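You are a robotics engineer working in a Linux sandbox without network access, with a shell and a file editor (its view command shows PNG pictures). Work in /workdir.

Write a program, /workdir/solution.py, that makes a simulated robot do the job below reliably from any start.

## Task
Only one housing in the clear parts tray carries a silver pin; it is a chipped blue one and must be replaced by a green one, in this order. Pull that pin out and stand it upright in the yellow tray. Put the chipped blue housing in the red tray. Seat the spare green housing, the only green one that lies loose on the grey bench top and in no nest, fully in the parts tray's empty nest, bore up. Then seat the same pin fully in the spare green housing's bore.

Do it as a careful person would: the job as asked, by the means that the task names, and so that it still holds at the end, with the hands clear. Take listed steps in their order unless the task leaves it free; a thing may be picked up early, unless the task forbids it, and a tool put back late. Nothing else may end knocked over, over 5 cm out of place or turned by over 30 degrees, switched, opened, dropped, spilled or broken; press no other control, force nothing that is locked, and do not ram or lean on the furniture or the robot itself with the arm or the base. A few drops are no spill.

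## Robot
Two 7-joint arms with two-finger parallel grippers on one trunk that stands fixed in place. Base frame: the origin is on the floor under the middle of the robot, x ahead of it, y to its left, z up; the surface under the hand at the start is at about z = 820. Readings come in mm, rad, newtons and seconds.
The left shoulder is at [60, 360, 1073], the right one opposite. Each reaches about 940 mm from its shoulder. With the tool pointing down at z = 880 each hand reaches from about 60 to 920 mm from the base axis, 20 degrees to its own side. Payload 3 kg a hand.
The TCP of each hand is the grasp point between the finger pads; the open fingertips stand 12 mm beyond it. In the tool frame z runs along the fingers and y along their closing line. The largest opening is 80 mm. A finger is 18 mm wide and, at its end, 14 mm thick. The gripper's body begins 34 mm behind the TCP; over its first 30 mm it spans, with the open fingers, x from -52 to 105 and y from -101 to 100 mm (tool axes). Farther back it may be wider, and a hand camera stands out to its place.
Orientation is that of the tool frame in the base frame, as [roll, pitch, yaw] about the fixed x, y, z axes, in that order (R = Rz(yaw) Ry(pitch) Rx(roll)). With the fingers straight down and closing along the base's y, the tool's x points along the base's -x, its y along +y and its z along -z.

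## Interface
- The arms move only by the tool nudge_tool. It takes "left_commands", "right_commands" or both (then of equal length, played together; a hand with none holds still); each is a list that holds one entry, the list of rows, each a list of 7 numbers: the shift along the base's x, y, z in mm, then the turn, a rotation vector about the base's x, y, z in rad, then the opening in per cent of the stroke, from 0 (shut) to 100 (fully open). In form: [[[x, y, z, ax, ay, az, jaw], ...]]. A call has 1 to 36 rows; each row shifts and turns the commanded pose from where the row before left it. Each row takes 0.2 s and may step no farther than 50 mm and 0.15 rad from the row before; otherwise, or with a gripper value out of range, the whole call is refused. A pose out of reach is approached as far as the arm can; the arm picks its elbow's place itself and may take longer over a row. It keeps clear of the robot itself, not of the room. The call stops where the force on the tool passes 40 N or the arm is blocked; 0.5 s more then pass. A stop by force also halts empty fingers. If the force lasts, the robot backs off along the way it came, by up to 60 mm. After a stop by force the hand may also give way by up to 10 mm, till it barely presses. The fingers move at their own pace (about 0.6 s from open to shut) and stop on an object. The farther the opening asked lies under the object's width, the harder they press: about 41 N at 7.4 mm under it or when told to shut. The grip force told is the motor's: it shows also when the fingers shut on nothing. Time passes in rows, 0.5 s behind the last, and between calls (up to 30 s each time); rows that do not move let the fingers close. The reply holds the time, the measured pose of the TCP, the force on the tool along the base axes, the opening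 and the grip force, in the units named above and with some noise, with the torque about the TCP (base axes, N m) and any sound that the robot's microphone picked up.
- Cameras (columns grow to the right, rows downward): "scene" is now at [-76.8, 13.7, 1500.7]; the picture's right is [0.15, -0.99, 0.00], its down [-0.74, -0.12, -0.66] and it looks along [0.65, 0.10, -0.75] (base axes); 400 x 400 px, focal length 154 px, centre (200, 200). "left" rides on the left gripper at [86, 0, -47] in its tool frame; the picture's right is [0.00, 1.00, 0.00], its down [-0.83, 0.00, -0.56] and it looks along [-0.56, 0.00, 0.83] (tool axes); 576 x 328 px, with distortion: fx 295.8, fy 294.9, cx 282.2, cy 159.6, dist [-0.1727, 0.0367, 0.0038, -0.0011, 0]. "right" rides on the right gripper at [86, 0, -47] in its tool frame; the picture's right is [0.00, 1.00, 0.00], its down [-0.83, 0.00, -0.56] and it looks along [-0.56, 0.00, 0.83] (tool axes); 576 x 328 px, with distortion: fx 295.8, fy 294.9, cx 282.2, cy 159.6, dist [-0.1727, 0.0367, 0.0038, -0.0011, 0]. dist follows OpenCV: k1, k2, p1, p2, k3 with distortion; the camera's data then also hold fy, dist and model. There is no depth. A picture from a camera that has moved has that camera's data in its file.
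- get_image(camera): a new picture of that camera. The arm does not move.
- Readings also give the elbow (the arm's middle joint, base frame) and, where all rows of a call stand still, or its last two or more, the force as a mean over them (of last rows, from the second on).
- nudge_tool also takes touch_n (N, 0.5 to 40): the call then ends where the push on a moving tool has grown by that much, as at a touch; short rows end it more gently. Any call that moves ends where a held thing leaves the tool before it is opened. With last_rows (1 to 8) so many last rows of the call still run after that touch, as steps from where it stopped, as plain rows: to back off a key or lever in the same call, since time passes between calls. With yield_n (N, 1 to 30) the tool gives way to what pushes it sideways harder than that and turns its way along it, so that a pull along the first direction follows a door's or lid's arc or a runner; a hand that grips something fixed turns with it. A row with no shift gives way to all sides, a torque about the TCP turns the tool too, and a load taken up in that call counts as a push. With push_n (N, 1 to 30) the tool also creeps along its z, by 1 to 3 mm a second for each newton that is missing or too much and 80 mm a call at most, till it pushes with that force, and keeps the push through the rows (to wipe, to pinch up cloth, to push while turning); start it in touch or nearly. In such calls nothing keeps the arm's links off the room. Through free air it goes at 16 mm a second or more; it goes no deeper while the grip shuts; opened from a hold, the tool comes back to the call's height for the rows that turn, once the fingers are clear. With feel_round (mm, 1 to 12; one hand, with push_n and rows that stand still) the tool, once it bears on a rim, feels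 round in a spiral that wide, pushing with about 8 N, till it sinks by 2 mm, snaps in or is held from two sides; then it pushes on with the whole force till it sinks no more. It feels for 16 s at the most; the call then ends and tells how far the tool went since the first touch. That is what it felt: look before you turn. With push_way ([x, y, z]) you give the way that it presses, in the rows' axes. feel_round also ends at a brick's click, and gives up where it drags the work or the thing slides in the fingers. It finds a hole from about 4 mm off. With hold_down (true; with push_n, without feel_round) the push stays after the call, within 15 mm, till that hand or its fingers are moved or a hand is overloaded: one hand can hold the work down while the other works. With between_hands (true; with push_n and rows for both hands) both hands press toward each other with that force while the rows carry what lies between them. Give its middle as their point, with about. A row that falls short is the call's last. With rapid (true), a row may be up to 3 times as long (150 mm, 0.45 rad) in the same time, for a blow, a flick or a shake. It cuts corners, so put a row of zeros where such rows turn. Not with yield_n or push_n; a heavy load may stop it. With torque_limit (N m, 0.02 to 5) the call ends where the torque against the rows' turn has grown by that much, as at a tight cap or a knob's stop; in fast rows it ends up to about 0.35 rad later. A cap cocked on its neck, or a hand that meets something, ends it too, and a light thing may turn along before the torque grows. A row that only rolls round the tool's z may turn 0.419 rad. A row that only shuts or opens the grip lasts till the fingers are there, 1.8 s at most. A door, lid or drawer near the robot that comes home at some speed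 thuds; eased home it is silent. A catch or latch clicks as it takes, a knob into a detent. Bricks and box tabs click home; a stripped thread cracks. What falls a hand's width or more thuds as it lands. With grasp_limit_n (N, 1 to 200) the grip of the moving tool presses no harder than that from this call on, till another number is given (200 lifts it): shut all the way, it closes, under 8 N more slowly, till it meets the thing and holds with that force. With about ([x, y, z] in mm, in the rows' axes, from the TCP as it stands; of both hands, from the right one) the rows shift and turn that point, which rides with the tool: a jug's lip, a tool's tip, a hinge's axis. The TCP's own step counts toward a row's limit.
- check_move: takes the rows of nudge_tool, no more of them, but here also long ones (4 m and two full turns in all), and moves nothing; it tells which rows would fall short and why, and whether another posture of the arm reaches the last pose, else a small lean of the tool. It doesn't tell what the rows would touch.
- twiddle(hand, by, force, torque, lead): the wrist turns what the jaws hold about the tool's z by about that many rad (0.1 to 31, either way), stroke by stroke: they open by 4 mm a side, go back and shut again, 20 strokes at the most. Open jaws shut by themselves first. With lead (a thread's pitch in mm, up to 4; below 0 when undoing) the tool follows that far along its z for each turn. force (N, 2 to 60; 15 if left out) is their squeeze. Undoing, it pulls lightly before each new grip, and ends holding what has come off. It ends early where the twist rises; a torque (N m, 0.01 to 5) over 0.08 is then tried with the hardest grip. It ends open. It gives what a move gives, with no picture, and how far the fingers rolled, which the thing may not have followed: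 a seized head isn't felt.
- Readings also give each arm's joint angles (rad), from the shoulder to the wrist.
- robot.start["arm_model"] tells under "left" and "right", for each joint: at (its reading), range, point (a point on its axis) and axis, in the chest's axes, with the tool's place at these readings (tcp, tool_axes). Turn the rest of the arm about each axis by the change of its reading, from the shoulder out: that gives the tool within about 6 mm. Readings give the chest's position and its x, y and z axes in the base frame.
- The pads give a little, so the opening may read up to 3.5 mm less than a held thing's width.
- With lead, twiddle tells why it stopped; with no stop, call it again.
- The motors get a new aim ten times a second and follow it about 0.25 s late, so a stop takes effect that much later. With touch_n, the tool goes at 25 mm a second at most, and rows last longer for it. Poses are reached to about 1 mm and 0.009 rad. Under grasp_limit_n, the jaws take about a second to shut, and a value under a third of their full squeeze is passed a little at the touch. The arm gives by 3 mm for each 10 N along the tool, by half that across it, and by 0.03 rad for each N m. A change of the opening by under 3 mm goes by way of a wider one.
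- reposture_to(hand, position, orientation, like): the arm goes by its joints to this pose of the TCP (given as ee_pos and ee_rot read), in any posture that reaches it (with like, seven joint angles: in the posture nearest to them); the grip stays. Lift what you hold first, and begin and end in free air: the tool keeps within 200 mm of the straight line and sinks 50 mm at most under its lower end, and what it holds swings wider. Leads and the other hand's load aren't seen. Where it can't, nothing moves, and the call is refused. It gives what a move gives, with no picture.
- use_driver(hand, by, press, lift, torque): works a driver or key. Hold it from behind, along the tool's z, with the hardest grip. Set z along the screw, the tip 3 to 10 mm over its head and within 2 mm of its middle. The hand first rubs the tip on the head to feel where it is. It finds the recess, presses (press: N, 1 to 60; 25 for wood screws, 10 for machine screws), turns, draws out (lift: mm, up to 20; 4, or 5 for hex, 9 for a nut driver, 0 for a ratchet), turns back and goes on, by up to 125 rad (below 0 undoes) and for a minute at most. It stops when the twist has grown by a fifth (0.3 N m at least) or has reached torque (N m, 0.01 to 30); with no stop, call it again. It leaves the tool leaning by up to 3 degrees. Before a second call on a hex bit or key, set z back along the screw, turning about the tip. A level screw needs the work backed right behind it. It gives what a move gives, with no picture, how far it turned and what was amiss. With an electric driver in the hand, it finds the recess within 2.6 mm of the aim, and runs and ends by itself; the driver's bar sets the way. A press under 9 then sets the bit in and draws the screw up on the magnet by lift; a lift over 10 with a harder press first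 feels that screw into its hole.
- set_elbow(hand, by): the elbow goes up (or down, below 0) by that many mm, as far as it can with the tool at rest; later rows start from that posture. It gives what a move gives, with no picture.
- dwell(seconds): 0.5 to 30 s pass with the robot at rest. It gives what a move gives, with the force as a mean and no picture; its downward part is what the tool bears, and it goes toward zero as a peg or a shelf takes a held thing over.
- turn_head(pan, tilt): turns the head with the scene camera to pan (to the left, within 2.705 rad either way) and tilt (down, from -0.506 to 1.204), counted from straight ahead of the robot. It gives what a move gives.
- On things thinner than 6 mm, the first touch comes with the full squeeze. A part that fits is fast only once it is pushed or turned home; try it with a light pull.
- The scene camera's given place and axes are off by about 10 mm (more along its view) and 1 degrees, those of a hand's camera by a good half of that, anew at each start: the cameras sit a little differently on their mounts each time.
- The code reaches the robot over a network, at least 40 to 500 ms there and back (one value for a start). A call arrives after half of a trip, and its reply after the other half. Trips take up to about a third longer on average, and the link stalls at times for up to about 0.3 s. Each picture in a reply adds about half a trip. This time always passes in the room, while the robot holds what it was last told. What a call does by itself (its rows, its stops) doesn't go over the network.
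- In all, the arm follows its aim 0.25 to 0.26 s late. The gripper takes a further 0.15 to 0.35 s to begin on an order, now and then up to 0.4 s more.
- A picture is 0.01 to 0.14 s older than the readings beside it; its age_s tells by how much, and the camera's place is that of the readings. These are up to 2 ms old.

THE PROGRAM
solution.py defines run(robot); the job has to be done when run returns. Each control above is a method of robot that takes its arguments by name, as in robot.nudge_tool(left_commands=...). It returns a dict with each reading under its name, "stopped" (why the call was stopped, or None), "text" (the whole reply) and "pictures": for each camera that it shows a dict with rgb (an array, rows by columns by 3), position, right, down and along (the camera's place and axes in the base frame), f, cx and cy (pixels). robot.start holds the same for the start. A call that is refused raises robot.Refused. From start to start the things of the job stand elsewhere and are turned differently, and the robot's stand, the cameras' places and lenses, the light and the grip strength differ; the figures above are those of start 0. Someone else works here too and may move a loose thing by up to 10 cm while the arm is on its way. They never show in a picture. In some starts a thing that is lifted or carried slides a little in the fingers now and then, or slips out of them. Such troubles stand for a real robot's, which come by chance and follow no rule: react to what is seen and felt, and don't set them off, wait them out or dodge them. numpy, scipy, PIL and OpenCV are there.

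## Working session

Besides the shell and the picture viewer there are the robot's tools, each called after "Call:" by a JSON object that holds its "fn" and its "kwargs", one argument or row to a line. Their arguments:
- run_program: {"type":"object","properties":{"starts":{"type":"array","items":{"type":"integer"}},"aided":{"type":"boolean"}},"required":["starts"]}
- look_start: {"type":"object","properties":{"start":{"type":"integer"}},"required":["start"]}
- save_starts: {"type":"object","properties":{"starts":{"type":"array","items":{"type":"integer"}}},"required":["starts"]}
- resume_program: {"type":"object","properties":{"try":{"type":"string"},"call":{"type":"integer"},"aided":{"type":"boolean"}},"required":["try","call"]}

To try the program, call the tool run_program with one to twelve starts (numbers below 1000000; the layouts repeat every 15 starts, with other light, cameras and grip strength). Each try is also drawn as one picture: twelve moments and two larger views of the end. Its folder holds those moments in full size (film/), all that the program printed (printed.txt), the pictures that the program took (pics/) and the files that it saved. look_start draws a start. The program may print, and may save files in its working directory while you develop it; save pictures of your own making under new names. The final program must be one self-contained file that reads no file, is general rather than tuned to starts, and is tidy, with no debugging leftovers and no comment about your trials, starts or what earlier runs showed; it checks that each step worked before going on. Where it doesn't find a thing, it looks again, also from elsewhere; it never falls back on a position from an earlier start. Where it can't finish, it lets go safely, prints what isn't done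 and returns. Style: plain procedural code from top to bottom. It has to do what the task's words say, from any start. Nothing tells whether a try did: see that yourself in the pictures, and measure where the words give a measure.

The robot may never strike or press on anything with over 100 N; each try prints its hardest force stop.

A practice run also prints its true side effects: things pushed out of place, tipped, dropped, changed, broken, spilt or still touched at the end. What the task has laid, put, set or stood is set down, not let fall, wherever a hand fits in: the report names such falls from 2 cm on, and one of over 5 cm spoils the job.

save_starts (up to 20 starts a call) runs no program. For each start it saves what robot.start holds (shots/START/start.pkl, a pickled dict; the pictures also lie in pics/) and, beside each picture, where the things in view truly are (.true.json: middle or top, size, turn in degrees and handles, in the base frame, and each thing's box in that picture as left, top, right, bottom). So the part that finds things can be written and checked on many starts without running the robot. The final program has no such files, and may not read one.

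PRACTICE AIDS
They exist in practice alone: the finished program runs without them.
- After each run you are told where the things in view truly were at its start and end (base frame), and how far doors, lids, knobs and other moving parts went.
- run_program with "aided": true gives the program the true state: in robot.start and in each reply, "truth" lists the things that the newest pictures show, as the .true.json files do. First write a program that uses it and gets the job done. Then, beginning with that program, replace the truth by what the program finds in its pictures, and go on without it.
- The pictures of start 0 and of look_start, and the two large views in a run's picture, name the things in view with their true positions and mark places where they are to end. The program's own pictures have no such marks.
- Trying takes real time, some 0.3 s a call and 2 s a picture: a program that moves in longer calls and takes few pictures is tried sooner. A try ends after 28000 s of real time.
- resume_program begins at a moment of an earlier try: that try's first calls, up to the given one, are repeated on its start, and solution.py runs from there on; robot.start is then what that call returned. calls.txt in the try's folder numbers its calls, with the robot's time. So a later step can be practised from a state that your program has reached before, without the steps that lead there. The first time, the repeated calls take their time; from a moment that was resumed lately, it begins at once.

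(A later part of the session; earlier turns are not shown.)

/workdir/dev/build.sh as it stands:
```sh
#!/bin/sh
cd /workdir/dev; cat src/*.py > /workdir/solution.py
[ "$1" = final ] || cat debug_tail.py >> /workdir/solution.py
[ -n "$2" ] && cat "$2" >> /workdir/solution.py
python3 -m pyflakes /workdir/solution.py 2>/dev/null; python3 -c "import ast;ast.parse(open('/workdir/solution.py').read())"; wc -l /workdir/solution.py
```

```bash
cd /workdir/dev; cat src/f_job.py
```

```text
# ---------------------------------------------------------------- handling parts

def grasp_heading(job, part):
    """A heading to take a standing part with, or None. The spare must then fit the nest with the hand reaching out."""
    (rot, place), kind, side = part["pose"], part["kind"], SIDE[job["hand"]]
    straight, tray = radial(job, place), job["trays"]["yellow"]
    if kind == "green":
        fitting = radial(job, job["nest"][1]) + yaw_of(rot) - yaw_of(job["nest"][0])
        best = nearest_angle(fitting, straight + side * 1.1 * (place[0] < OPEN_BENCH_X[1]), np.pi)
        options = [best + side * turned + slack for slack in (0.0, 0.2, -0.2) for turned in (0.0, np.pi)]
    else:
        best = tray_heading(job, tray) if tray and apart(tray[0], place) < 100 else straight
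        if not part["astray"]:
            return best
        options = [best] + list(headings_at(job, place, 25)[1:])
    heights, grip = widened(obstacles(job, part), 3.0), place + UP * GRIP_HEIGHT[kind]
    for heading in sorted(options, key=lambda option: apart(place - 100 * outward(option), shoulder(job)) < 330):
        hand = apply((hand_rot(heading, LEAN), grip), gripper(GRIP_WIDTH[kind] + 13))
        if clearance(heights, hand) > 1 and in_reach(job, route(job, grip, heading, LEAN)):
            return heading
    return None


def look_again(job, part, reach):
    """Refine a standing part's pose in a new view; the pose is forgotten if the part is no longer there."""
    rot, place = part["pose"]
    pose, quality = fit_standing([look(job)], looks_like(job, part, place), place, reach, [yaw_of(rot)])
    part.update(pose=pose if quality > 0.35 else None, last_seen=place)
    if part["pose"] is None:
        raise RuntimeError(f"the {part['name']} is no longer where it was")
    return pose[1] + UP * GRIP_HEIGHT[part["kind"]]


def take_standing(job, part, heading):
    """Take a standing part by its top, with the lean that the nest calls for."""
    kind = part["kind"]
    arm(job)["jaw"] = (GRIP_WIDTH[kind] + 13) / 0.8
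    travel(job, part["pose"][1] + UP * (GRIP_HEIGHT[kind] + 40), heading)
    grip = look_again(job, part, 10.0)
    settle(job, grip + UP * 26, heading, LEAN, 1.5)
    if move(job, grip + UP * 7, heading, LEAN, step=5.0, touch_n=6):
        part["pose"] = None
        part["tried"].append((grip, heading))
        raise RuntimeError(f"the hand met something on its way down to the {part['name']}")
    grip = look_again(job, part, 4.0)
    settle(job, grip + UP * 6, heading, LEAN, 0.8)
    move(job, grip, heading, LEAN, step=2.0, touch_n=3)
    shut_on(job, part, part["pose"], GRIP_WIDTH[kind] - 2.5, GRIP_WIDTH[kind] + 2.5)
    part["astray"] = False


def upright_lean(part):
    """The lean at which the held part is upright."""
    return np.arctan2(part["grasp"][0][0, 2], -part["grasp"][0][2, 2])


def pick(job, part):
    """Get the part into the hand by its top, whatever it takes: a search, or a change of grasp on the bench."""
    for _ in range(16):
        if job["held"] is part and not part["astray"] and abs(upright_lean(part) - LEAN) < 0.17:
            return
        if job["held"]:
            set_on_bench(job)
            continue
        if wound_up(job):
            unwind(job)
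        if part["pose"] is None:
            locate(job, part)
        else:
            standing = tilt_of(part["pose"][0]) < 0.09 and len(part["tried"]) % 3 < 2
            heading = grasp_heading(job, part) if standing else None
            if heading is None:
                take_as_it_lies(job, part)
            else:
                take_standing(job, part, heading)
    raise RuntimeError(f"the {part['name']} could not be taken by its top")


def hand_for(job, place, yaw=None):
    """The hand's place, heading and lean that hold the part upright with its foot at the place."""
    rot, foot = job["held"]["grasp"]
    heading, lean = hand_pose(job)[2], upright_lean(job["held"])
    if yaw is not None:
        heading = nearest_angle(yaw - yaw_of(hand_rot(0.0, lean) @ rot), heading, np.pi)
    return place - hand_rot(heading, lean) @ foot, heading, lean


def lower(job, place, rim=0.0, yaw=None):
    """Lower the held part till it stands at the place, passing a rim of that height. Returns its pose."""
    for _ in range(3):
        move(job, *hand_for(job, place + UP * (rim + 16), yaw), step=20.0)
        look_in_hand(job)
        if rim:
            settle(job, *hand_for(job, place + UP * (rim + 6), yaw), within=0.8)
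            look_in_hand(job)
            settle(job, *hand_for(job, place + UP * (rim + 2.5), yaw), within=0.4)
        touched = press_down(job, place)
        pose = look_in_hand(job)
        if rim and pose[1][2] > place[2] + 2.2:
            play(job, still(job, 2), push_n=10, push_way=[0, 0, -1], feel_round=4)
            touched = press_down(job, place)
            pose = look_in_hand(job)
        if touched and pose[1][2] < place[2] + (2.2 if rim else 4.0) and tilt_of(pose[0]) < 0.1:
            return pose
        move(job, hand_pose(job)[1] + UP * (rim + 10), step=8.0)
    raise RuntimeError(f"the {job['held']['name']} does not go all the way down")


def press_down(job, place):
    """Go straight down till the held part touches, at most a little below the place."""
    drop = compose(hand_pose(job)[:2], job["held"]["grasp"])[1][2] - place[2] + 7
    return play(job, [[0.0, 0.0, -2.5, 0.0, 0.0, 0.0, 0.0]] * max(int(drop / 2.5), 2), touch_n=4)


def let_go(job, pose):
    """Open the fingers, rise, and measure from two views how the part stands."""
    part, job["held"] = job["held"], None
    part["last_seen"] = pose[1]
    set_jaw(job, GRIP_WIDTH[part["kind"]] + 22)
    _, place, heading, lean = hand_pose(job)
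    move(job, place + UP * 40, heading, lean, step=12.0)
    views = [look(job), look_down_on(job, pose[1], heading)]
    kind = looks_like(job, part, pose[1])
    found, quality = fit_standing(views, kind, pose[1], 4.0, [yaw_of(pose[0])], 3.0, 1e-4 if "pin" in kind else 0.05)
    if quality < 0.35:
        raise RuntimeError(f"the {part['name']} does not stand where it was set down")
    part["pose"] = found
    return found


# ---------------------------------------------------------------- the job

def put_in_tray(job, part, colour):
    pick(job, part)
    floor = find_tray(job, colour)
    travel(job, *hand_for(job, floor + UP * 60))
    _, place = let_go(job, lower(job, floor))
    tray = job["trays"][colour]
    if apart(place, tray[0]) > 30 or abs(place[2] - floor[2]) > 5:
        raise RuntimeError(f"the {part['name']} does not stand on the floor of the {colour} tray")
    part["pose"] = (part["pose"][0], at_height(place, floor[2]))


def stand_pin_in_yellow_tray(job):
    put_in_tray(job, job["pin"], "yellow")


def put_blue_in_red_tray(job):
    put_in_tray(job, job["blue"], "red")


def look_at_nest(job, kind, pose):
    """Measure the nest, or the housing in it, past the part in the hand. None if it does not show."""
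    view = look_down_on(job, pose[1], radial(job, pose[1]), 90.0)
    found, quality = fit_standing([view], kind, pose[1], 5.0, [yaw_of(pose[0])])
    return found if quality > 0.3 else None


def seat_green_in_nest(job):
    pick(job, job["green"])
    nest = look_at_nest(job, "nest", job["nest"])
    if nest is None:
        raise RuntimeError("the nest does not show empty")
    job["nest"] = nest
    look_in_hand(job)
    rot, place = let_go(job, lower(job, nest[1], NEST_RIM, yaw_of(nest[0])))
    if apart(place, nest[1]) > NEST_PLAY or place[2] > nest[1][2] + 2.2 or tilt_of(rot) > 0.055:
        raise RuntimeError("the spare does not lie flat in the nest")
    job["green"]["pose"] = (turn(UP * yaw_of(rot)), at_height(place, nest[1][2]))


def seat_pin_in_green(job):
    pick(job, job["pin"])
    green = job["green"]["pose"] = look_at_nest(job, "green", job["green"]["pose"])
    if green is None or apart(green[1], job["nest"][1]) > NEST_PLAY:
        job["todo"].insert(0, STEPS[-2])
        raise RuntimeError("the spare is no longer seated in the nest")
    look_in_hand(job)
    _, place = let_go(job, lower(job, green[1], HEIGHT["green"]))
    if apart(place, job["nest"][1]) > NEST_PLAY + 1 or place[2] > green[1][2] + 3:
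        raise RuntimeError("the pin is not all the way in the bore")


STEPS = [("finding the housing with the pin", find_pinned_housing),
         ("standing the pin in the yellow tray", stand_pin_in_yellow_tray),
         ("putting the chipped housing in the red tray", put_blue_in_red_tray),
         ("seating the spare housing in the nest", seat_green_in_nest),
         ("seating the pin in the spare housing", seat_pin_in_green)]


def set_held_part_aside(job):
    if job["held"]:
        set_on_bench(job)


def lower_held_part_here(job):
    if job["held"]:
        move(job, at_height(hand_pose(job)[1], BENCH_Z), step=5.0, touch_n=3)
        job["held"] = None
        set_jaw(job, reading(job, "gripper_width") + 16)


def attempt(job, words, step):
    """Carry out a step. Returns what went wrong, if anything did."""
    try:
        return step(job)
    except (RuntimeError, job["robot"].Refused) as trouble:
        print(f"{words}: {trouble}")
        return str(trouble)


def new_arm(start, hand):
    rot = Rotation.from_euler("xyz", start[hand + "_ee_rot"]).as_matrix()
    camera_at = (np.array(start["pictures"][hand]["position"]) - start[hand + "_ee_pos"]) @ rot
    return {"camera_at": camera_at, "mount": np.zeros(6), "offset": np.zeros(3),
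            "heading": SIDE[hand] * np.pi, "jaw": 100.0}


def run(robot):
    job = {"robot": robot, "reply": robot.start, "arms": {hand: new_arm(robot.start, hand) for hand in SIDE},
           "hand": "right", "held": None, "nest": None, "station": None, "pan": 0.0, "todo": list(STEPS)}
    for kind, name in (("pin", "pin"), ("blue", "chipped housing"), ("green", "spare housing")):
        job[kind] = {"kind": kind, "name": name, "pose": None, "last_seen": None, "astray": False, "tried": []}
    todo, troubles = job["todo"], []
    while todo and len(troubles) < MOST_TROUBLES and max(map(troubles.count, troubles), default=0) < MOST_ALIKE:
        trouble = attempt(job, *todo[0])
        if trouble:
            troubles.append(trouble)
        else:
            todo.pop(0)
    for step in (set_held_part_aside, lower_held_part_here, park, park):
        attempt(job, "clearing the hands", step)
    print("Not done: " + "; ".join(words for words, _ in todo) if todo else "The job is done.")
```

```bash
cd /workdir/dev; ./build.sh dev h_drop.py; cat debug_tail.py | head -80; cat ev.sh lg.sh tr.sh
```

```text
1607 /workdir/solution.py


# ---- dev only
import pickle as _pk, sys as _sys, traceback as _tb, builtins as _bi
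np.set_printoptions(precision=1, suppress=True, linewidth=200)
_LOG = open('log.txt', 'w', buffering=1)
_S = {'n': 0, 'call': 0, 'truth': None, 'clock': 0}
def _log(*a): _LOG.write(' '.join(map(str, a)) + '\n')
def print(*a): _log('PRINT', *a); _bi.print('%.0f' % _S['clock'], *a)
def _who():
    return '>'.join(f.name for f in _tb.extract_stack()[:-2] if f.name in globals() and not f.name.startswith('_') and f.name not in ('run', 'attempt', 'play', 'look', 'put_in_tray', 'travel', 'move', 'pick', 'look_from_above', 'look_from_two_sides'))[-44:]
def _things():
    return ' '.join('%s%s y%s t%s' % (t['name'][:5], [round(x) for x in t['centre']], t['yaw'], t['tilt']) for t in _S['truth'] or [] if t['name'][:5] in ('short', 'chipp', 'spare'))
class _Robot:
    def __init__(s, r): s.r = r; s.start = r.start; s.Refused = r.Refused
    def __getattr__(s, name):
        def call(**kw):
            _S['call'] += 1
            r = getattr(s.r, name)(**kw); job = _S.get('job')
            if r.get('truth'): _S['truth'] = r['truth']
            _S['clock'] = r.get('clock', _S['clock'])
            if name == 'get_image':
                _S['n'] += 1; h = job['hand']
                _pk.dump(dict(pictures=r['pictures'], truth=r.get('truth'), last={k: v for k, v in job['reply'].items() if k not in ('pictures', 'truth', 'arm_model')}, mount=job['arms'][h]['mount'].copy(), camera_at=job['arms'][h]['camera_at'], nest=job['nest'], trays=dict(job.get('trays', {})), who=_who()), open('p%03d.pkl' % _S['n'], 'wb'))
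                _log('#%d   PIC %d' % (_S['call'], _S['n']), _who(), _things() if r.get('truth') else '')
            elif name == 'nudge_tool':
                h = job['hand']; rows = np.array(kw[h + '_commands'][0]); e = r[h + '_ee_rot']
                _log('#%d %.1f' % (_S['call'], r['clock']), _who(), h[0], len(rows), np.array(r[h + '_ee_pos']), 'miss', np.array(r[h + '_ee_pos']) - job['reply'][h + '_ee_pos'] - rows[:, :3].sum(0), 'h%.1f l%.1f' % (np.degrees(e[2]), -np.degrees(e[1])), 'F', r[h + '_contact_force'], 'w', r[h + '_gripper_width'], 'q', np.array(r[h + '_joint angles']), (r['stopped'] or '')[:110].replace('the force on the tool changed by as much as was asked', 'TOUCH')[15:60], [l for l in r['text'].split('\n') if not l.startswith(('left', 'right', 'chest', 'head', 'clock', 'stop'))] or '')
            else:
                _log('#%d' % _S['call'], name, r['text'][:160] if name == 'check_move' else '')
            return r
        return call
def _wrap(name):
    f = globals()[name]
    def g(*a, **k):
        r = f(*a, **k)
        if name == 'fit_pose' and 'reaches' in k: pass
        elif name == 'fit_pose':
            p = compose(a[0][0]['tool'], r[0]) if k.get('held') or len(a) > 4 else r[0]
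            _log('        fit', a[1], 'x%d' % len(a[0]), p[1], 'yaw %.1f tilt %.1f q %.2f' % (np.degrees(yaw_of(p[0])), np.degrees(tilt_of(p[0])), r[1]), r[0][1] if k.get('held') else '')
        elif name == 'matches': _log('        matches', a[1]['kind'], ['%.2f %s t%.0f' % (q, middle_of(a[1]['kind'], p), np.degrees(tilt_of(p[0]))) for q, p in r[:3]])
        elif name in ('resting_lean', 'changes', 'way_into_the_open', 'grasp_heading'): _log('       ', name, r)
        elif name == 'calibrate': _log('        cal z %.1f q %.2f' % r, a[0][0]['mount'][:3], a[0][0]['mount'][3:] * 1e3)
        else: _log('       ', name, [x for x in a if isinstance(x, str)], str(r).replace('array', '')[:300])
        return r
    globals()[name] = g
for _n in ('fit_pose', 'calibrate', 'tray_in_view', 'blue_candidates', 'matches', 'resting_lean', 'changes', 'way_into_the_open', 'grasp_heading'): _wrap(_n)
_attempt = attempt
def attempt(job, *a):
    _S['job'] = job
    return _attempt(job, *a)
_run = run
def run(robot):
    try: _run(_Robot(robot))
    except Exception as e: _log(_tb.format_exc()); _bi.print('CRASH', repr(e)[:150])
#!/bin/sh
# ev.sh run : events of the recovery
grep -E -B1 "PRINT|DROP" /workdir/runs/$1/log.txt | grep -v '^--' | sed -E 's/ q \[[^]]*\]//; s/miss \[[^]]*\] //; s/ +/ /g; s/; the commanded.*//' | cut -c1-${2:-170}
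#!/bin/sh
# lg.sh run from_call to_call [width]
awk -v a="$2" -v b="$3" '/^#/{n=substr($1,2)+0} n>=a&&n<=b' /workdir/runs/$1/log.txt | sed -E 's/ q \[[^]]*\]//; s/miss \[[^]]*\] //; s/ [a-z_>]*>([a-z_]+) / \1 /; s/ +/ /g; s/; the commanded.*//; s/\.0\b//g' | cut -c1-${4:-150}
#!/bin/sh
# tr.sh run kind(short|chipp|spare): every change of the part's true place, with events
awk -v k="$2" '/^#/{n=$1} /PRINT|DROP/{s=substr($0,1,6) substr($0,index($0,": ")+1,60); if(s!=ls)print n, s; ls=s} /PIC/{i=index($0,k"["); if(i){s=substr($0,i); match(s,/ t[0-9]+/); s=substr(s,6,RSTART+RLENGTH-6); if(s!=l && $4 !~ /look_in_hand|find_tray|look_at_nest/){w=$4; sub(/.*>/,"",w); print n, "p"$3, w, s; l=s; ls=""}}}' /workdir/runs/$1/log.txt
```

Call:
{"fn": "run_program", "kwargs": {
  "starts": [55,56,57,58,59,60],
  "aided": true
}}

```text
start 55: the program ran to its end; ended at 1943 s after 697 calls; force stops 0; side effects: short pin on the floor; picture: runs/022_start55/film.png
truly, at the start (base frame, mm): short aluminium pin middle [871.0, 129.0, 911.0], turned -90.0 degrees; hold tray top [590.0, 145.0, 822.0], turned -90.0 degrees; chipped bearing housing middle [871.0, 129.0, 898.0], turned -90.0 degrees; reject tray middle [590.0, -135.0, 837.0], turned -90.0 degrees; spare bearing housing middle [280.0, 219.0, 830.0], turned 127.0 degrees; middle left green nest top [871.0, 129.0, 887.0], turned -90.0 degrees; bore top [280.0, 219.0, 820.0], turned 147.0 degrees; beacon switch middle [555.0, 372.0, 880.0], turned to 90.0 degrees (shut 0.0, open 90.0); recipe dial middle [555.0, 317.0, 880.0], turned to -45.0 degrees (shut -45.0, open 45.0); camera switch middle [555.0, 425.0, 880.0], turned to 90.0 degrees (shut 0.0, open 90.0); inspect button middle [555.0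, 262.0, 880.0], slid to -0.0 (shut 0.0, open 4.0); bearing housing middle [772.0, -136.0, 898.0], turned -91.0 degrees; bearing housing middle [772.0, -31.0, 897.0], turned -90.0 degrees; bearing housing middle [772.0, -218.0, 898.0], turned -90.0 degrees; bearing housing middle [772.0, 48.0, 897.0], turned -90.0 degrees; aluminium pin middle [637.0, -249.0, 853.0], turned -90.0 degrees
truly, at the end (base frame, mm): hold tray top [590.0, 145.0, 822.0], turned -90.0 degrees; chipped bearing housing middle [589.0, -135.0, 835.0], turned -125.0 degrees; reject tray middle [590.0, -135.0, 837.0], turned -90.0 degrees; spare bearing housing middle [873.0, 128.0, 897.0], turned -91.0 degrees; middle left green nest top [871.0, 129.0, 887.0], turned -90.0 degrees; bore top [873.0, 128.0, 887.0], turned -71.0 degrees; camera data plug middle [540.0, -483.0, 877.0], turned 90.0 degrees; aluminium pin middle [533.0, -249.0, 853.0], turned -90.0 degrees; laptop power plug middle [540.0, -397.0, 865.0], turned 90.0 degrees; pass tray middle [590.0, 5.0, 837.0], turned -90.0 degrees; pin block middle [585.0, -275.0, 832.0], turned 0.0 degrees; aluminium pin middle [585.0, -301.0, 853.0], turned -90.0 degrees; laptop middle [719.0, -717.0, 973.0], turned -122.0 degrees; aluminium pin middle [637.0, -249.0, 853.0], turned -90.0 degrees; hold tray middle [590.0, 145.0, 837.0], turned -90.0 degrees
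truly, parts that move: beacon switch turns from 0 (shut) to 90 (open) degrees: 90 at the start, 90 to 90 on the way, 90 at the end; recipe dial turns from -45 (shut) to 45 (open) degrees: -45 at the start, -45 to -45 on the way, -45 at the end; camera switch turns from 0 (shut) to 90 (open) degrees: 90 at the start, 90 to 90 on the way, 90 at the end; inspect button slides from 0 (shut) to 4 (open) mm: -0 at the start, -0 to -0 on the way, -0 at the end
64 standing the pin in the yellow tray: the pin slipped out of the fingers
226 seating the spare housing in the nest: the spare housing is no longer where it was
330 seating the pin in the spare housing: the pin slipped out of the fingers
815 seating the pin in the spare housing: the fingers did not shut on the pin
1182 seating the pin in the spare housing: the fingers did not shut on the pin
1556 seating the pin in the spare housing: the fingers did not shut on the pin
CRASH KeyError('harness: give up, the pin was not found')

start 56: the program ran to its end; ended at 552 s after 277 calls; force stops 0; side effects: none; picture: runs/022_start56/film.png
truly, at the start (base frame, mm): short aluminium pin middle [871.0, 179.0, 911.0], turned -90.0 degrees; hold tray top [590.0, 195.0, 822.0], turned -90.0 degrees; chipped bearing housing middle [871.0, 179.0, 898.0], turned -90.0 degrees; reject tray middle [590.0, -85.0, 837.0], turned -90.0 degrees; spare bearing housing middle [339.0, -149.0, 830.0], turned 53.0 degrees; middle left green nest top [871.0, 179.0, 887.0], turned -90.0 degrees; bore top [339.0, -149.0, 820.0], turned 73.0 degrees; aluminium pin middle [637.0, -199.0, 853.0], turned -90.0 degrees; aluminium pin middle [585.0, -251.0, 853.0], turned -90.0 degrees; bearing housing middle [772.0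, -248.0, 898.0], turned -90.0 degrees; bearing housing middle [772.0, -168.0, 898.0], turned -90.0 degrees; aluminium pin middle [533.0, -199.0, 853.0], turned -90.0 degrees; laptop power plug middle [540.0, -347.0, 865.0], turned 90.0 degrees; pin block middle [585.0, -225.0, 832.0], turned 0.0 degrees; inspect button middle [555.0, 312.0, 880.0], slid to -0.0 (shut 0.0, open 4.0); bearing housing middle [772.0, -86.0, 898.0], turned -91.0 degrees
truly, at the end (base frame, mm): short aluminium pin middle [871.0, 179.0, 911.0], turned -69.0 degrees; hold tray top [588.0, 195.0, 822.0], turned -90.0 degrees; chipped bearing housing middle [591.0, -84.0, 835.0], turned -128.0 degrees; reject tray middle [590.0, -85.0, 837.0], turned -90.0 degrees; spare bearing housing middle [871.0, 179.0, 897.0], turned 90.0 degrees; middle left green nest top [871.0, 179.0, 887.0], turned -90.0 degrees; bore top [871.0, 179.0, 887.0], turned 110.0 degrees; camera data plug middle [540.0, -433.0, 877.0], turned 90.0 degrees; laptop power plug middle [540.0, -347.0, 865.0], turned 90.0 degrees; laptop middle [719.0, -667.0, 973.0], turned -122.0 degrees; aluminium pin middle [585.0, -251.0, 853.0], turned -90.0 degrees
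truly, parts that move: inspect button slides from 0 (shut) to 4 (open) mm: -0 at the start, -0 to -0 on the way, -0 at the end; recipe dial turns from -45 (shut) to 45 (open) degrees: -45 at the start, -45 to -45 on the way, -45 at the end; beacon switch turns from 0 (shut) to 90 (open) degrees: 90 at the start, 90 to 90 on the way, 90 at the end; camera switch turns from 0 (shut) to 90 (open) degrees: 90 at the start, 90 to 90 on the way, 90 at the end
72 standing the pin in the yellow tray: the pin slipped out of the fingers
358 seating the pin in the spare housing: the pin slipped out of the fingers
552 The job is done.

start 57: the program ran to its end; ended at 604 s after 298 calls; force stops 0; side effects: none; picture: runs/022_start57/film.png
truly, at the start (base frame, mm): hold tray top [590.0, 195.0, 822.0], turned -90.0 degrees; chipped bearing housing middle [871.0, 179.0, 898.0], turned -90.0 degrees; reject tray middle [590.0, -85.0, 837.0], turned -90.0 degrees; spare bearing housing middle [369.0, 63.0, 830.0], turned 113.0 degrees; middle left green nest top [871.0, 179.0, 887.0], turned -90.0 degrees; bore top [369.0, 63.0, 820.0], turned 133.0 degrees; beacon switch middle [555.0, 422.0, 880.0], turned to 90.0 degrees (shut 0.0, open 90.0); recipe dial middle [555.0, 367.0, 880.0], turned to -45.0 degrees (shut -45.0, open 45.0); camera switch middle [555.0, 475.0, 880.0], turned to 90.0 degrees (shut 0.0, open 90.0); inspect button middle [555.0, 312.0, 880.0], slid to -0.0 (shut 0.0, open 4.0); aluminium pin middle [533.0, -199.0, 853.0], turned -90.0 degrees; aluminium pin middle [637.0, -199.0, 853.0], turned -90.0 degrees; aluminium pin middle [585.0, -251.0, 853.0], turned -90.0 degrees; hold tray middle [590.0, 195.0, 837.0], turned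 -90.0 degrees; bearing housing middle [772.0, -86.0, 898.0], turned -91.0 degrees; pin block middle [585.0, -225.0, 832.0], turned 0.0 degrees
truly, at the end (base frame, mm): short aluminium pin middle [872.0, 179.0, 911.0], turned 120.0 degrees; hold tray top [591.0, 197.0, 822.0], turned -90.0 degrees; chipped bearing housing middle [589.0, -86.0, 835.0], turned -127.0 degrees; reject tray middle [590.0, -85.0, 837.0], turned -90.0 degrees; spare bearing housing middle [871.0, 178.0, 897.0], turned 90.0 degrees; middle left green nest top [871.0, 179.0, 887.0], turned -90.0 degrees; bore top [871.0, 178.0, 887.0], turned 110.0 degrees; camera switch middle [555.0, 475.0, 880.0], turned to 90.0 degrees (shut 0.0, open 90.0); camera data plug middle [540.0, -433.0, 877.0], turned 90.0 degrees; beacon switch middle [555.0, 422.0, 880.0], turned to 90.0 degrees (shut 0.0, open 90.0); laptop power plug middle [540.0, -347.0, 865.0], turned 90.0 degrees; laptop middle [719.0, -667.0, 973.0], turned -122.0 degrees; aluminium pin middle [585.0, -251.0, 853.0], turned -90.0 degrees
truly, parts that move: beacon switch turns from 0 (shut) to 90 (open) degrees: 90 at the start, 90 to 90 on the way, 90 at the end; recipe dial turns from -45 (shut) to 45 (open) degrees: -45 at the start, -45 to -45 on the way, -45 at the end; camera switch turns from 0 (shut) to 90 (open) degrees: 90 at the start, 90 to 90 on the way, 90 at the end; inspect button slides from 0 (shut) to 4 (open) mm: -0 at the start, -0 to -0 on the way, -0 at the end
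73 standing the pin in the yellow tray: the pin slipped out of the fingers
398 seating the pin in the spare housing: the pin slipped out of the fingers
603 The job is done.

start 58: the program ran to its end; ended at 999 s after 525 calls; force stops 0; side effects: none; picture: runs/022_start58/film.png
truly, at the start (base frame, mm): short aluminium pin middle [871.0, 129.0, 911.0], turned -90.0 degrees; hold tray top [590.0, 145.0, 822.0], turned -90.0 degrees; chipped bearing housing middle [871.0, 129.0, 898.0], turned -90.0 degrees; reject tray middle [590.0, -135.0, 837.0], turned -90.0 degrees; spare bearing housing middle [294.0, 43.0, 830.0], turned 138.0 degrees; middle left green nest top [871.0, 129.0, 887.0], turned -90.0 degrees; bore top [294.0, 43.0, 820.0], turned 158.0 degrees; recipe dial middle [555.0, 317.0, 880.0], turned to -45.0 degrees (shut -45.0, open 45.0); inspect button middle [555.0, 262.0, 880.0], slid to -0.0 (shut 0.0, open 4.0); beacon switch middle [555.0, 372.0, 880.0], turned to 90.0 degrees (shut 0.0, open 90.0); aluminium pin middle [533.0, -249.0, 853.0], turned -90.0 degrees; aluminium pin middle [585.0, -301.0, 853.0], turned -90.0 degrees; aluminium pin middle [637.0, -249.0, 853.0], turned -90.0 degrees; camera switch middle [555.0, 425.0, 880.0], turned to 90.0 degrees (shut 0.0, open 90.0); pin block middle [585.0, -275.0, 832.0], turned 0.0 degrees; laptop power plug middle [540.0, -397.0, 865.0], turned 90.0 degrees
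truly, at the end (base frame, mm): short aluminium pin middle [744.0, 325.0, 893.0], turned -73.0 degrees; hold tray top [572.0, 141.0, 822.0], turned -91.0 degrees; chipped bearing housing middle [589.0, -135.0, 835.0], turned -124.0 degrees; reject tray middle [590.0, -135.0, 837.0], turned -90.0 degrees; spare bearing housing middle [870.0, 129.0, 897.0], turned 90.0 degrees; middle left green nest top [871.0, 129.0, 887.0], turned -90.0 degrees; bore top [870.0, 129.0, 887.0], turned 110.0 degrees; camera data plug middle [540.0, -483.0, 877.0], turned 90.0 degrees; laptop power plug middle [540.0, -397.0, 865.0], turned 90.0 degrees; beacon switch middle [555.0, 372.0, 880.0], turned to 90.0 degrees (shut 0.0, open 90.0); recipe dial middle [555.0, 317.0, 880.0], turned to -45.0 degrees (shut -45.0, open 45.0); laptop middle [719.0, -717.0, 973.0], turned -122.0 degrees; inspect button middle [555.0, 262.0, 880.0], slid to -0.0 (shut 0.0, open 4.0); aluminium pin middle [585.0, -301.0, 853.0], turned -90.0 degrees; aluminium pin middle [533.0, -249.0, 853.0], turned -90.0 degrees; pin block middle [585.0, -275.0, 832.0], turned 0.0 degrees
truly, parts that move: recipe dial turns from -45 (shut) to 45 (open) degrees: -45 at the start, -45 to -45 on the way, -45 at the end; inspect button slides from 0 (shut) to 4 (open) mm: -0 at the start, -0 to -0 on the way, -0 at the end; beacon switch turns from 0 (shut) to 90 (open) degrees: 90 at the start, 90 to 90 on the way, 90 at the end; camera switch turns from 0 (shut) to 90 (open) degrees: 90 at the start, 90 to 90 on the way, 90 at the end
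61 standing the pin in the yellow tray: the pin slipped out of the fingers
260 seating the pin in the spare housing: the pin slipped out of the fingers
347 seating the pin in the spare housing: the pin is out of reach
460 seating the pin in the spare housing: the pin is out of reach
567 seating the pin in the spare housing: the pin is out of reach
663 seating the pin in the spare housing: the pin is out of reach
756 seating the pin in the spare housing: the pin is out of reach
879 seating the pin in the spare housing: the pin is out of reach
985 seating the pin in the spare housing: the pin is out of reach
999 Not done: seating the pin in the spare housing

start 59: the program ran to its end; ended at 336 s after 198 calls; force stops 0; side effects: none; picture: runs/022_start59/film.png
truly, at the start (base frame, mm): short aluminium pin middle [871.0, 79.0, 911.0], turned -90.0 degrees; hold tray top [590.0, 95.0, 822.0], turned -90.0 degrees; chipped bearing housing middle [871.0, 79.0, 898.0], turned -90.0 degrees; reject tray middle [590.0, -185.0, 837.0], turned -90.0 degrees; spare bearing housing middle [316.0, 27.0, 830.0], turned -139.0 degrees; middle left green nest top [871.0, 79.0, 887.0], turned -90.0 degrees; bore top [316.0, 27.0, 820.0], turned -119.0 degrees; bearing housing middle [772.0, -186.0, 898.0], turned -91.0 degrees; bearing housing middle [772.0, -81.0, 897.0], turned -90.0 degrees; bearing housing middle [772.0, -268.0, 898.0], turned -90.0 degrees; recipe dial middle [555.0, 267.0, 880.0], turned to -45.0 degrees (shut -45.0, open 45.0); inspect button middle [555.0, 212.0, 880.0], slid to -0.0 (shut 0.0, open 4.0); aluminium pin middle [637.0, -299.0, 853.0], turned -90.0 degrees; aluminium pin middle [533.0, -299.0, 853.0],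 turned -90.0 degrees; beacon switch middle [555.0, 322.0, 880.0], turned to 90.0 degrees (shut 0.0, open 90.0); pass tray middle [590.0, -45.0, 837.0], turned -90.0 degrees
truly, at the end (base frame, mm): short aluminium pin middle [872.0, 81.0, 911.0], turned -100.0 degrees; hold tray top [590.0, 95.0, 822.0], turned -90.0 degrees; chipped bearing housing middle [590.0, -186.0, 835.0], turned -119.0 degrees; reject tray middle [590.0, -185.0, 837.0], turned -90.0 degrees; spare bearing housing middle [872.0, 80.0, 897.0], turned 90.0 degrees; middle left green nest top [871.0, 79.0, 887.0], turned -90.0 degrees; bore top [872.0, 80.0, 887.0], turned 110.0 degrees; camera data plug middle [540.0, -533.0, 877.0], turned 90.0 degrees; laptop power plug middle [540.0, -447.0, 865.0], turned 90.0 degrees; aluminium pin middle [585.0, -351.0, 853.0], turned -90.0 degrees; aluminium pin middle [533.0, -299.0, 853.0], turned -90.0 degrees; pin block middle [585.0, -325.0, 832.0], turned 0.0 degrees; laptop middle [719.0, -767.0, 973.0], turned -122.0 degrees; aluminium pin middle [637.0, -299.0, 853.0], turned -90.0 degrees
truly, parts that move: recipe dial turns from -45 (shut) to 45 (open) degrees: -45 at the start, -45 to -45 on the way, -45 at the end; inspect button slides from 0 (shut) to 4 (open) mm: -0 at the start, -0 to -0 on the way, -0 at the end; beacon switch turns from 0 (shut) to 90 (open) degrees: 90 at the start, 90 to 90 on the way, 90 at the end; camera switch turns from 0 (shut) to 90 (open) degrees: 90 at the start, 90 to 90 on the way, 90 at the end
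67 standing the pin in the yellow tray: the pin slipped out of the fingers
260 seating the pin in the spare housing: the pin slipped out of the fingers
336 The job is done.

start 60: the program ran to its end; ended at 552 s after 333 calls; force stops 0; side effects: none; picture: runs/022_start60/film.png
truly, at the start (base frame, mm): short aluminium pin middle [871.0, 129.0, 911.0], turned -90.0 degrees; hold tray top [453.0, 167.0, 823.0], turned -88.0 degrees; chipped bearing housing middle [871.0, 129.0, 898.0], turned -90.0 degrees; reject tray middle [590.0, -135.0, 837.0], turned -90.0 degrees; spare bearing housing middle [277.0, 145.0, 830.0], turned -66.0 degrees; middle left green nest top [871.0, 129.0, 887.0], turned -90.0 degrees; bore top [277.0, 145.0, 820.0], turned -46.0 degrees; aluminium pin middle [637.0, -249.0, 853.0], turned -90.0 degrees; aluminium pin middle [533.0, -249.0, 853.0], turned -90.0 degrees; aluminium pin middle [585.0, -301.0, 853.0], turned -90.0 degrees; bearing housing middle [772.0, -218.0, 898.0], turned -90.0 degrees; bearing housing middle [772.0, -136.0, 898.0], turned -91.0 degrees; beacon switch middle [555.0, 372.0, 880.0], turned to 90.0 degrees (shut 0.0, open 90.0); recipe dial middle [555.0, 317.0, 880.0], turned to -45.0 degrees (shut -45.0, open 45.0); pin block middle [585.0, -275.0, 832.0], turned 0.0 degrees; camera switch middle [555.0, 425.0, 880.0], turned to 90.0 degrees (shut 0.0, open 90.0)
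truly, at the end (base frame, mm): short aluminium pin middle [871.0, 132.0, 911.0], turned -76.0 degrees; hold tray top [453.0, 167.0, 823.0], turned -88.0 degrees; chipped bearing housing middle [589.0, -135.0, 835.0], turned -126.0 degrees; reject tray middle [590.0, -135.0, 837.0], turned -90.0 degrees; spare bearing housing middle [871.0, 131.0, 897.0], turned 90.0 degrees; middle left green nest top [871.0, 129.0, 887.0], turned -90.0 degrees; bore top [871.0, 131.0, 887.0], turned 110.0 degrees; camera data plug middle [540.0, -483.0, 877.0], turned 90.0 degrees; camera switch middle [555.0, 425.0, 880.0], turned to 90.0 degrees (shut 0.0, open 90.0); laptop power plug middle [540.0, -397.0, 865.0], turned 90.0 degrees; beacon switch middle [555.0, 372.0, 880.0], turned to 90.0 degrees (shut 0.0, open 90.0); laptop middle [719.0, -717.0, 973.0], turned -122.0 degrees; aluminium pin middle [585.0, -301.0, 853.0], turned -90.0 degrees; aluminium pin middle [533.0, -249.0, 853.0], turned -90.0 degrees; pin block middle [585.0, -275.0, 832.0], turned 0.0 degrees
truly, parts that move: beacon switch turns from 0 (shut) to 90 (open) degrees: 90 at the start, 90 to 90 on the way, 90 at the end; recipe dial turns from -45 (shut) to 45 (open) degrees: -45 at the start, -45 to -45 on the way, -45 at the end; camera switch turns from 0 (shut) to 90 (open) degrees: 90 at the start, 90 to 90 on the way, 90 at the end; inspect button slides from 0 (shut) to 4 (open) mm: -0 at the start, -0 to -0 on the way, -0 at the end
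61 standing the pin in the yellow tray: the pin slipped out of the fingers
162 putting the chipped housing in the red tray: the chipped housing slipped out of the fingers
304 seating the pin in the spare housing: the pin slipped out of the fingers
373 seating the pin in the spare housing: the pin slipped out of the fingers
552 The job is done.
```

```bash
cd /workdir/dev; ./ev.sh 022_start55; ./tr.sh 022_start55 short; echo; ./ev.sh 022_start58 | head -12; ./tr.sh 022_start58 short; grep -n "matches\|changes" /workdir/runs/022_start55/log.txt | cut -c1-220 | head -50
```

```text
#31 55.5 and_pin_in_yellow_tray>take_standing>shut_on l 4 [871.1 129.3 957.3] h-16.1 l29.0 F [-0.5, -0.5, -0.7] w 24.5 
DROP pin
#35 63.7 ellow_tray>find_tray>look_down_on>check_hold l 2 [616.1 181.8 914.8] h-41.2 l29.0 F [-0.6, -0.4, 0.8] w 79.9 
PRINT standing the pin in the yellow tray: the pin slipped out of the fingers
 fit green x1 [280. 226.2 820. ] yaw 127.5 tilt 0.0 q 0.00 
PRINT seating the spare housing in the nest: the spare housing is no longer where it was
#177 322.1 seat_pin_in_green>take_standing>shut_on l 4 [589.3 144.5 894.1] h-50.0 l28.6 F [-0.5, 0.2, -2.0] w 24.3 
DROP pin
#181 329.7 n_green>look_at_nest>look_down_on>check_hold l 2 [828.9 141.1 983.1] h-16.2 l29.0 F [0.3, 0.5, -0.6] w 79.6 ['heard: thud']
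PRINT seating the pin in the spare housing: the pin slipped out of the fingers
#337 814.8 pin_in_green>take_as_it_lies>shut_on>set_jaw l 2 [823.2 131.8 905.3] h-7.4 l-0.4 F [-1.0, 0.2, 0.2] w 51.9 
PRINT seating the pin in the spare housing: the fingers did not shut on the pin
#457 1182.3 pin_in_green>take_as_it_lies>shut_on>set_jaw l 2 [ 588.9 -134.8 864.5] h63.3 l9.7 F [0.8, -0.4, -0.6] w 51.4 
PRINT seating the pin in the spare housing: the fingers did not shut on the pin
#574 1555.7 pin_in_green>take_as_it_lies>shut_on>set_jaw l 2 [910.6 141.3 907.6] h-178.9 l-25.8 F [0.4, -0.3, -0.2] w 51.0 
PRINT seating the pin in the spare housing: the fingers did not shut on the pin
#4 p1 look_over_bench [871, 129, 911] y-90.0 t0
#31 DROP pDROP pin
#35 PRINT  the pin slipped out of the fingers
#37 p13 look_down_on [634, 176, 848] y-113.0 t0
#68 p23 look_down_on [393, 0, 844] y-120.0 t0
#90 p30 let_go [590, 145, 848] y-123.0 t0
#128 PRINT  the spare housing is no longer where it was
#177 DROP pDROP pin
#181 PRINT  the pin slipped out of the fingers
#183 p59 look_down_on [856, 789, 13] y-144.0 t90
#337 PRINT  the fingers did not shut on the pin

#31 53.2 and_pin_in_yellow_tray>take_standing>shut_on l 4 [871. 130.3 957.4] h-16.0 l28.9 F [0.0, -1.1, -0.8] w 24.2 
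DROP pin
#35 60.8 ellow_tray>find_tray>look_down_on>check_hold l 2 [685.8 154.6 935.2] h-36.3 l29.2 F [-0.7, 0.2, -0.7] w 79.8 
PRINT standing the pin in the yellow tray: the pin slipped out of the fingers
#156 252.4 seat_pin_in_green>take_standing>shut_on l 4 [573.3 141.5 893.7] h-50.9 l29.1 F [0.0, 0.2, -0.9] w 24.3 
DROP pin
#160 260.5 n_green>look_at_nest>look_down_on>check_hold l 2 [805.4 140.5 968.5] h-19.0 l28.9 F [-0.3, -0.1, 1.2] w 80.2 
PRINT seating the pin in the spare housing: the pin slipped out of the fingers
 way_into_the_open [16.2 5. 0. ]
PRINT seating the pin in the spare housing: the pin is out of reach
 way_into_the_open [16.6 3.5 0. ]
PRINT seating the pin in the spare housing: the pin is out of reach
#4 p1 look_over_bench [871, 129, 911] y-90.0 t0
#31 DROP pDROP pin
#35 PRINT  the pin slipped out of the fingers
#37 p13 look_down_on [693, 165, 844] y48.0 t0
#87 p34 let_go [573, 141, 848] y-10.0 t0
#156 DROP pDROP pin
#160 PRINT  the pin slipped out of the fingers
#162 p58 look_down_on [744, 325, 893] y-73.0 t90
#208 PRINT  the pin is out of reach
#525 PRINT  seating the pin in the spare housing
52:#36 66.6 ate>leads>changes>survey>look_down_on>follow l 11 [ 758.9  142.2 1084.6] miss [ 1.5  1.5 -0.3] h-15.8 l29.0 F [-0.5, 0.1, 0.3] w 79.9 q [-0.3  0.4  0.7  1.7 -0.5  0.6 -2.8]  
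53:#37   PIC 13 ate>locate>leads>changes>survey>look_down_on short[634, 176, 848] y-113.0 t0 chipp[871, 129, 898] y-90.0 t0 spare[280, 219, 830] y127.0 t0
54:#38 68.8 ate>leads>changes>survey>look_down_on>follow l 7 [ 756.6   19.5 1085.9] miss [-1.1 -1.4  0.9] h-16.0 l28.9 F [0.4, 0.0, 0.1] w 79.9 q [-0.1  0.6  0.7  1.5 -0.6  0.7 -2.6]  
55:#39   PIC 14 ate>locate>leads>changes>survey>look_down_on short[634, 176, 848] y-113.0 t0 chipp[871, 129, 898] y-90.0 t0 spare[280, 219, 830] y127.0 t0
56:#40 71.5 ate>leads>changes>survey>look_down_on>follow l 9 [ 547.4  -18.8 1083.8] miss [ 0.1  0.9 -1.3] h-15.9 l29.0 F [0.3, 0.2, -0.6] w 79.9 q [-0.1  0.   0.8  2.2 -0.4  0.5 -2.4]  
57:#41   PIC 15 ate>locate>leads>changes>survey>look_down_on short[634, 176, 848] y-113.0 t0 chipp[871, 129, 898] y-90.0 t0 spare[280, 219, 830] y127.0 t0
58:#42 75.1 ate>leads>changes>survey>look_down_on>follow l 14 [ 336.3 -157.9 1085.8] miss [-1.  -0.8  0.8] h-16.2 l29.2 F [-0.7, -0.9, 0.3] w 79.9 q [-0.3 -0.2  1.4  2.2 -0.3  0.7 -2.1]  
59:#43   PIC 16 ate>locate>leads>changes>survey>look_down_on short[634, 176, 848] y-113.0 t0 chipp[871, 129, 898] y-90.0 t0 spare[280, 219, 830] y127.0 t0
60:#44 78.0 ate>leads>changes>survey>look_down_on>follow l 10 [ 337.4   73.8 1085.5] miss [-0.   0.6  0.2] h-15.9 l28.8 F [0.5, 0.3, 0.5] w 79.9 q [ 0.4 -0.8  0.5  2.8  0.1  0.6 -2.7]  
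61:#45   PIC 17 ate>locate>leads>changes>survey>look_down_on short[634, 176, 848] y-113.0 t0 chipp[871, 129, 898] y-90.0 t0 spare[280, 219, 830] y127.0 t0
62:#46 80.8 ate>leads>changes>survey>look_down_on>follow l 10 [ 547.9  140.5 1084.3] miss [ 0.5 -0.5 -0.8] h-16.0 l29.0 F [-0.1, 0.0, 0.6] w 79.9 q [ 0.1 -0.2  0.3  2.5 -0.   0.4 -3. ]  
63:#47   PIC 18 ate>locate>leads>changes>survey>look_down_on short[634, 176, 848] y-113.0 t0 chipp[871, 129, 898] y-90.0 t0 spare[280, 219, 830] y127.0 t0
64:        changes [array([636.4, 167.9, 834.5]), array([594.4, 131.9, 834.5]), array([654.4, 115.9, 834.5]), array([608.4, 215.9, 834.5])]
70:        matches pin ['0.68 [632.8 174.8 847.8] t1', '0.12 [645.  193.3 849.4] t91', '0.12 [657.5 171.4 866. ] t2']
96:        matches pin ['0.54 [392.4  -1.3 843.2] t1']
160:        matches green ['0.73 [279.9 217.9 829.8] t0']
165:        matches green ['0.79 [280.1 218.2 830.1] t0']
181:        matches green ['0.82 [297.3 139.7 831. ] t1']
186:        matches green ['0.77 [297.  139.6 829.9] t0']
248:#182 331.8 ate>leads>changes>survey>look_down_on>follow l 7 [ 757.5  140.1 1084.9] miss [-0.3 -0.4  0.1] h-16.2 l29.0 F [-1.2, 0.1, 0.0] w 79.6 q [-0.3  0.4  0.7  1.7 -0.5  0.6 -2.8]  
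249:#183   PIC 59 ate>locate>leads>changes>survey>look_down_on short[856, 789, 13] y-144.0 t90 chipp[589, -135, 835] y-125.0 t0 spare[873, 128, 897] y-91.0 t0
250:#184 334.0 ate>leads>changes>survey>look_down_on>follow l 7 [ 757.5   22.5 1085.2] miss [-0.4  1.5  0. ] h-15.4 l29.1 F [0.0, -0.7, 0.4] w 79.6 q [-0.   0.6  0.6  1.5 -0.6  0.7 -2.6]  
251:#185   PIC 60 ate>locate>leads>changes>survey>look_down_on short[856, 789, 13] y-144.0 t90 chipp[589, -135, 835] y-125.0 t0 spare[873, 128, 897] y-91.0 t0
252:#186 336.6 ate>leads>changes>survey>look_down_on>follow l 9 [ 547.9  -20.8 1084.6] miss [ 0.4 -1.9 -0.5] h-16.3 l28.9 F [-0.1, 0.0, 0.0] w 79.6 q [-0.1  0.   0.8  2.2 -0.4  0.5 -2.4]  
253:#187   PIC 61 ate>locate>leads>changes>survey>look_down_on short[856, 789, 13] y-144.0 t90 chipp[589, -135, 835] y-125.0 t0 spare[873, 128, 897] y-91.0 t0
254:#188 340.3 ate>leads>changes>survey>look_down_on>follow l 14 [ 336.8 -155.7 1086.5] miss [-0.8  1.   1.2] h-16.0 l29.0 F [0.1, -0.4, 0.7] w 79.6 q [-0.2 -0.1  1.3  2.2 -0.4  0.7 -2. ]  
255:#189   PIC 62 ate>locate>leads>changes>survey>look_down_on short[856, 789, 13] y-144.0 t90 chipp[589, -135, 835] y-125.0 t0 spare[873, 128, 897] y-91.0 t0
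256:#190 343.1 ate>leads>changes>survey>look_down_on>follow l 10 [ 337.7   72.4 1083.9] miss [ 0.2 -0.6 -1. ] h-16.1 l29.3 F [-0.1, 0.5, -0.1] w 79.6 q [ 0.4 -0.8  0.5  2.8  0.1  0.6 -2.6]  
257:#191   PIC 63 ate>locate>leads>changes>survey>look_down_on short[856, 789, 13] y-144.0 t90 chipp[589, -135, 835] y-125.0 t0 spare[873, 128, 897] y-91.0 t0
258:#192 346.0 ate>leads>changes>survey>look_down_on>follow l 10 [ 547.5  140.9 1084.1] miss [-0.3  0.1 -0.9] h-15.6 l29.1 F [0.1, -0.2, 0.9] w 79.6 q [ 0.1 -0.2  0.3  2.5 -0.   0.4 -3. ]  
259:#193   PIC 64 ate>locate>leads>changes>survey>look_down_on short[856, 789, 13] y-144.0 t90 chipp[589, -135, 835] y-125.0 t0 spare[873, 128, 897] y-91.0 t0
260:        changes [array([280.4, 205.9, 834.5]), array([646.4, 155.9, 834.5]), array([ 606.4, -100.1,  834.5]), array([612.4, 111.9, 834.5])]
265:        matches pin []
271:        matches pin ['0.10 [672.4 159.4 850.9] t89']
277:        matches pin []
283:        matches pin ['0.13 [ 590.2 -121.7  845. ] t20', '0.04 [ 600.5 -111.1  835.2] t79']
292:        matches pin ['0.11 [ 590.1 -121.9  846.2] t21']
298:        matches pin []
303:        matches pin ['0.38 [821.9 138.9 899.7] t95', '0.37 [917.4 148.5 918.9] t87', '0.35 [869.3  68.  897.5] t91']
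308:        matches pin ['0.31 [868.9  68.2 898.2] t92', '0.20 [826.9 141.7 917.7] t90', '0.18 [869.1 122.2 924.8] t22']
313:        matches pin ['0.42 [774.   -9.1 904.9] t110', '0.26 [717.8 314.6 941. ] t23', '0.24 [868.8 -13.6 908.8] t1']
318:        matches pin ['0.29 [770.  -50.6 909.6] t74', '0.27 [771.4  -7.9 924.7] t105', '0.19 [765.5  19.6 936.3] t21']
323:        matches pin ['0.21 [771.6  16.4 926.5] t104', '0.19 [771.4  -7.9 925.8] t107', '0.12 [776.7  30.  916.1] t22']
328:        matches pin ['0.49 [818.9 133.5 906.2] t92', '0.35 [ 597.  -117.7  854.7] t21', '0.28 [675.8  56.9 872.7] t20']
333:        matches pin ['0.39 [820.2 139.6 898.2] t92', '0.30 [775.8 148.7 901.7] t91', '0.30 [824.8 140.7 922.9] t102']
338:        matches pin ['0.31 [820.5 139.2 896.2] t91', '0.27 [821.5 141.3 920.9] t91', '0.25 [775.   69.5 898.6] t90']
344:        matches pin ['0.14 [727.2  56.8 902.9] t100', '0.13 [658.5  53.7 854.1] t95', '0.13 [723.6 115.5 916.1] t21']
350:        matches pin ['0.14 [732.2  85.4 913. ] t21', '0.14 [737.1  20.8 913.1] t23', '0.12 [731.  117.8 913.6] t76']
355:        matches pin ['0.27 [ 588.6 -122.1  842. ] t23', '0.23 [695.7 307.3 879.6] t18', '0.22 [ 594.  -118.2  832.9] t88']
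360:        matches pin ['0.46 [756.8 101.3 910.4] t62', '0.42 [744.1 -34.1 926.2] t21']
```

```bash
cd /workdir/dev; cat slips.py; ls /workdir/runs | sed 's/_start.*//' | uniq -c | tr '\n' ' '; python3 slips.py '/workdir/runs/0[01]*' 2>&1 | tail -60
```

```text
import glob,re,sys
for d in sorted(glob.glob('/workdir/runs/'+sys.argv[1])):
    try:L=open(d+'/log.txt').read().split('\n')
    except: continue
    out=[];t0=None;drop=False
    for l in L:
        m=re.match(r'#(\d+) ([\d.]+) (\S+) ',l)
        if l.startswith('DROP'): drop=True
        if not m: continue
        w=float(re.search(r' w ([\d.-]+)',l).group(1))
        if m.group(3).endswith('>shut_on') :
            t0=float(m.group(2));out.append(('L' if 'lies' in m.group(3) else 'S')+'%.0f'%w);drop=False
        if 'left the tool' in l and not drop and t0: out[-1]+='!%.1fs'%(float(m.group(2))-t0);t0=None
        elif drop and t0: out[-1]+='h';t0=None
    print(d.split('/')[-1][:3],d[-2:],' '.join(out))
      1 002       1 003       1 004       6 005       1 006       4 007       5 008       1 009      12 010      10 011       1 012       7 013       1 014      12 015       1 016       1 017       1 018       6 019      12 020       6 021       6 022 
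```

```bash
cd /workdir/dev; python3 slips.py '0*' 2>&1 | grep -v '^...\s..\s$' | cut -c1-160
```

```text
014 30 S24h L0 L80 L24 S4 S80 S4 S80 S24 S36h L58!8.9s L47 L58 L37!1.2s L36!5.2s L48!2.0s L36 S36 S31h S40 S24h L52!3.5s L24 S25
015 31 S25 S36 S40 S25
015 32 S24 S36 S40 S24
015 33 S24 S36 S40 S24
015 34 S25 S36 S40!3.4s S40 S24
015 35 S25 S36 S40 S24
015 36 S24 S35 S39 S24
015 37 S24 S36 S39 S24
015 38 S24 S36 S39 S24
015 39 S24 S36 S40 S24
015 40 S25 S36 S40 S24
015 41 S24 S35 S40 S24
015 42 S24 S35 S40 S24 S24
019 43 S24h L24 S24 S36h S36 S39h S40 S24h L24 L24!6.5s L24 S24!2.0s S25
019 44 S24h S25 S36h S36 S40h L39 S40 S24h
019 45 S24h
019 46 S24h
019 47 S25h
019 48 S24h S24 S36h S36 S40h L47 L47 L47 L47 L47 L47 L47 L57 L57 L40 S40 S25h L47
021 49 S24h L24!2.5s L24 L24!6.9s
021 50 S24h L48 L24!8.4s L24 S24 S35 S39 S24h
021 51 S25h S25 S36 S40!13.3s L58!18.9s L57 L40 S0!0.0s
021 52 S24h L24 L24 S25 S36 S39 S24h
021 53 S25h L24!7.1s L24!3.0s
021 54 S25h L24!7.3s L24 S25 S36 S40 S25h
022 55 S24h L24 S25 S36 S40 S24h
022 56 S24h L24 S24 S36 S40 S24h L24 L24 S24
022 57 S24h L24 L24 S24 S36 S40 S24h L24 L24 S24
022 58 S24h S24 S36 S40 S24h
022 59 S24h S24 S36 S40 S24h S25
022 60 S24h S24 S0!0.0s S36 S40 S25h L0 L24 L24 S24
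```

```bash
cd /workdir/dev; sed -i "s/^_KINDS = .*/_KINDS = ('blue', 'green')/" h_drop.py; ./build.sh dev h_drop.py
```

```text
1607 /workdir/solution.py
```

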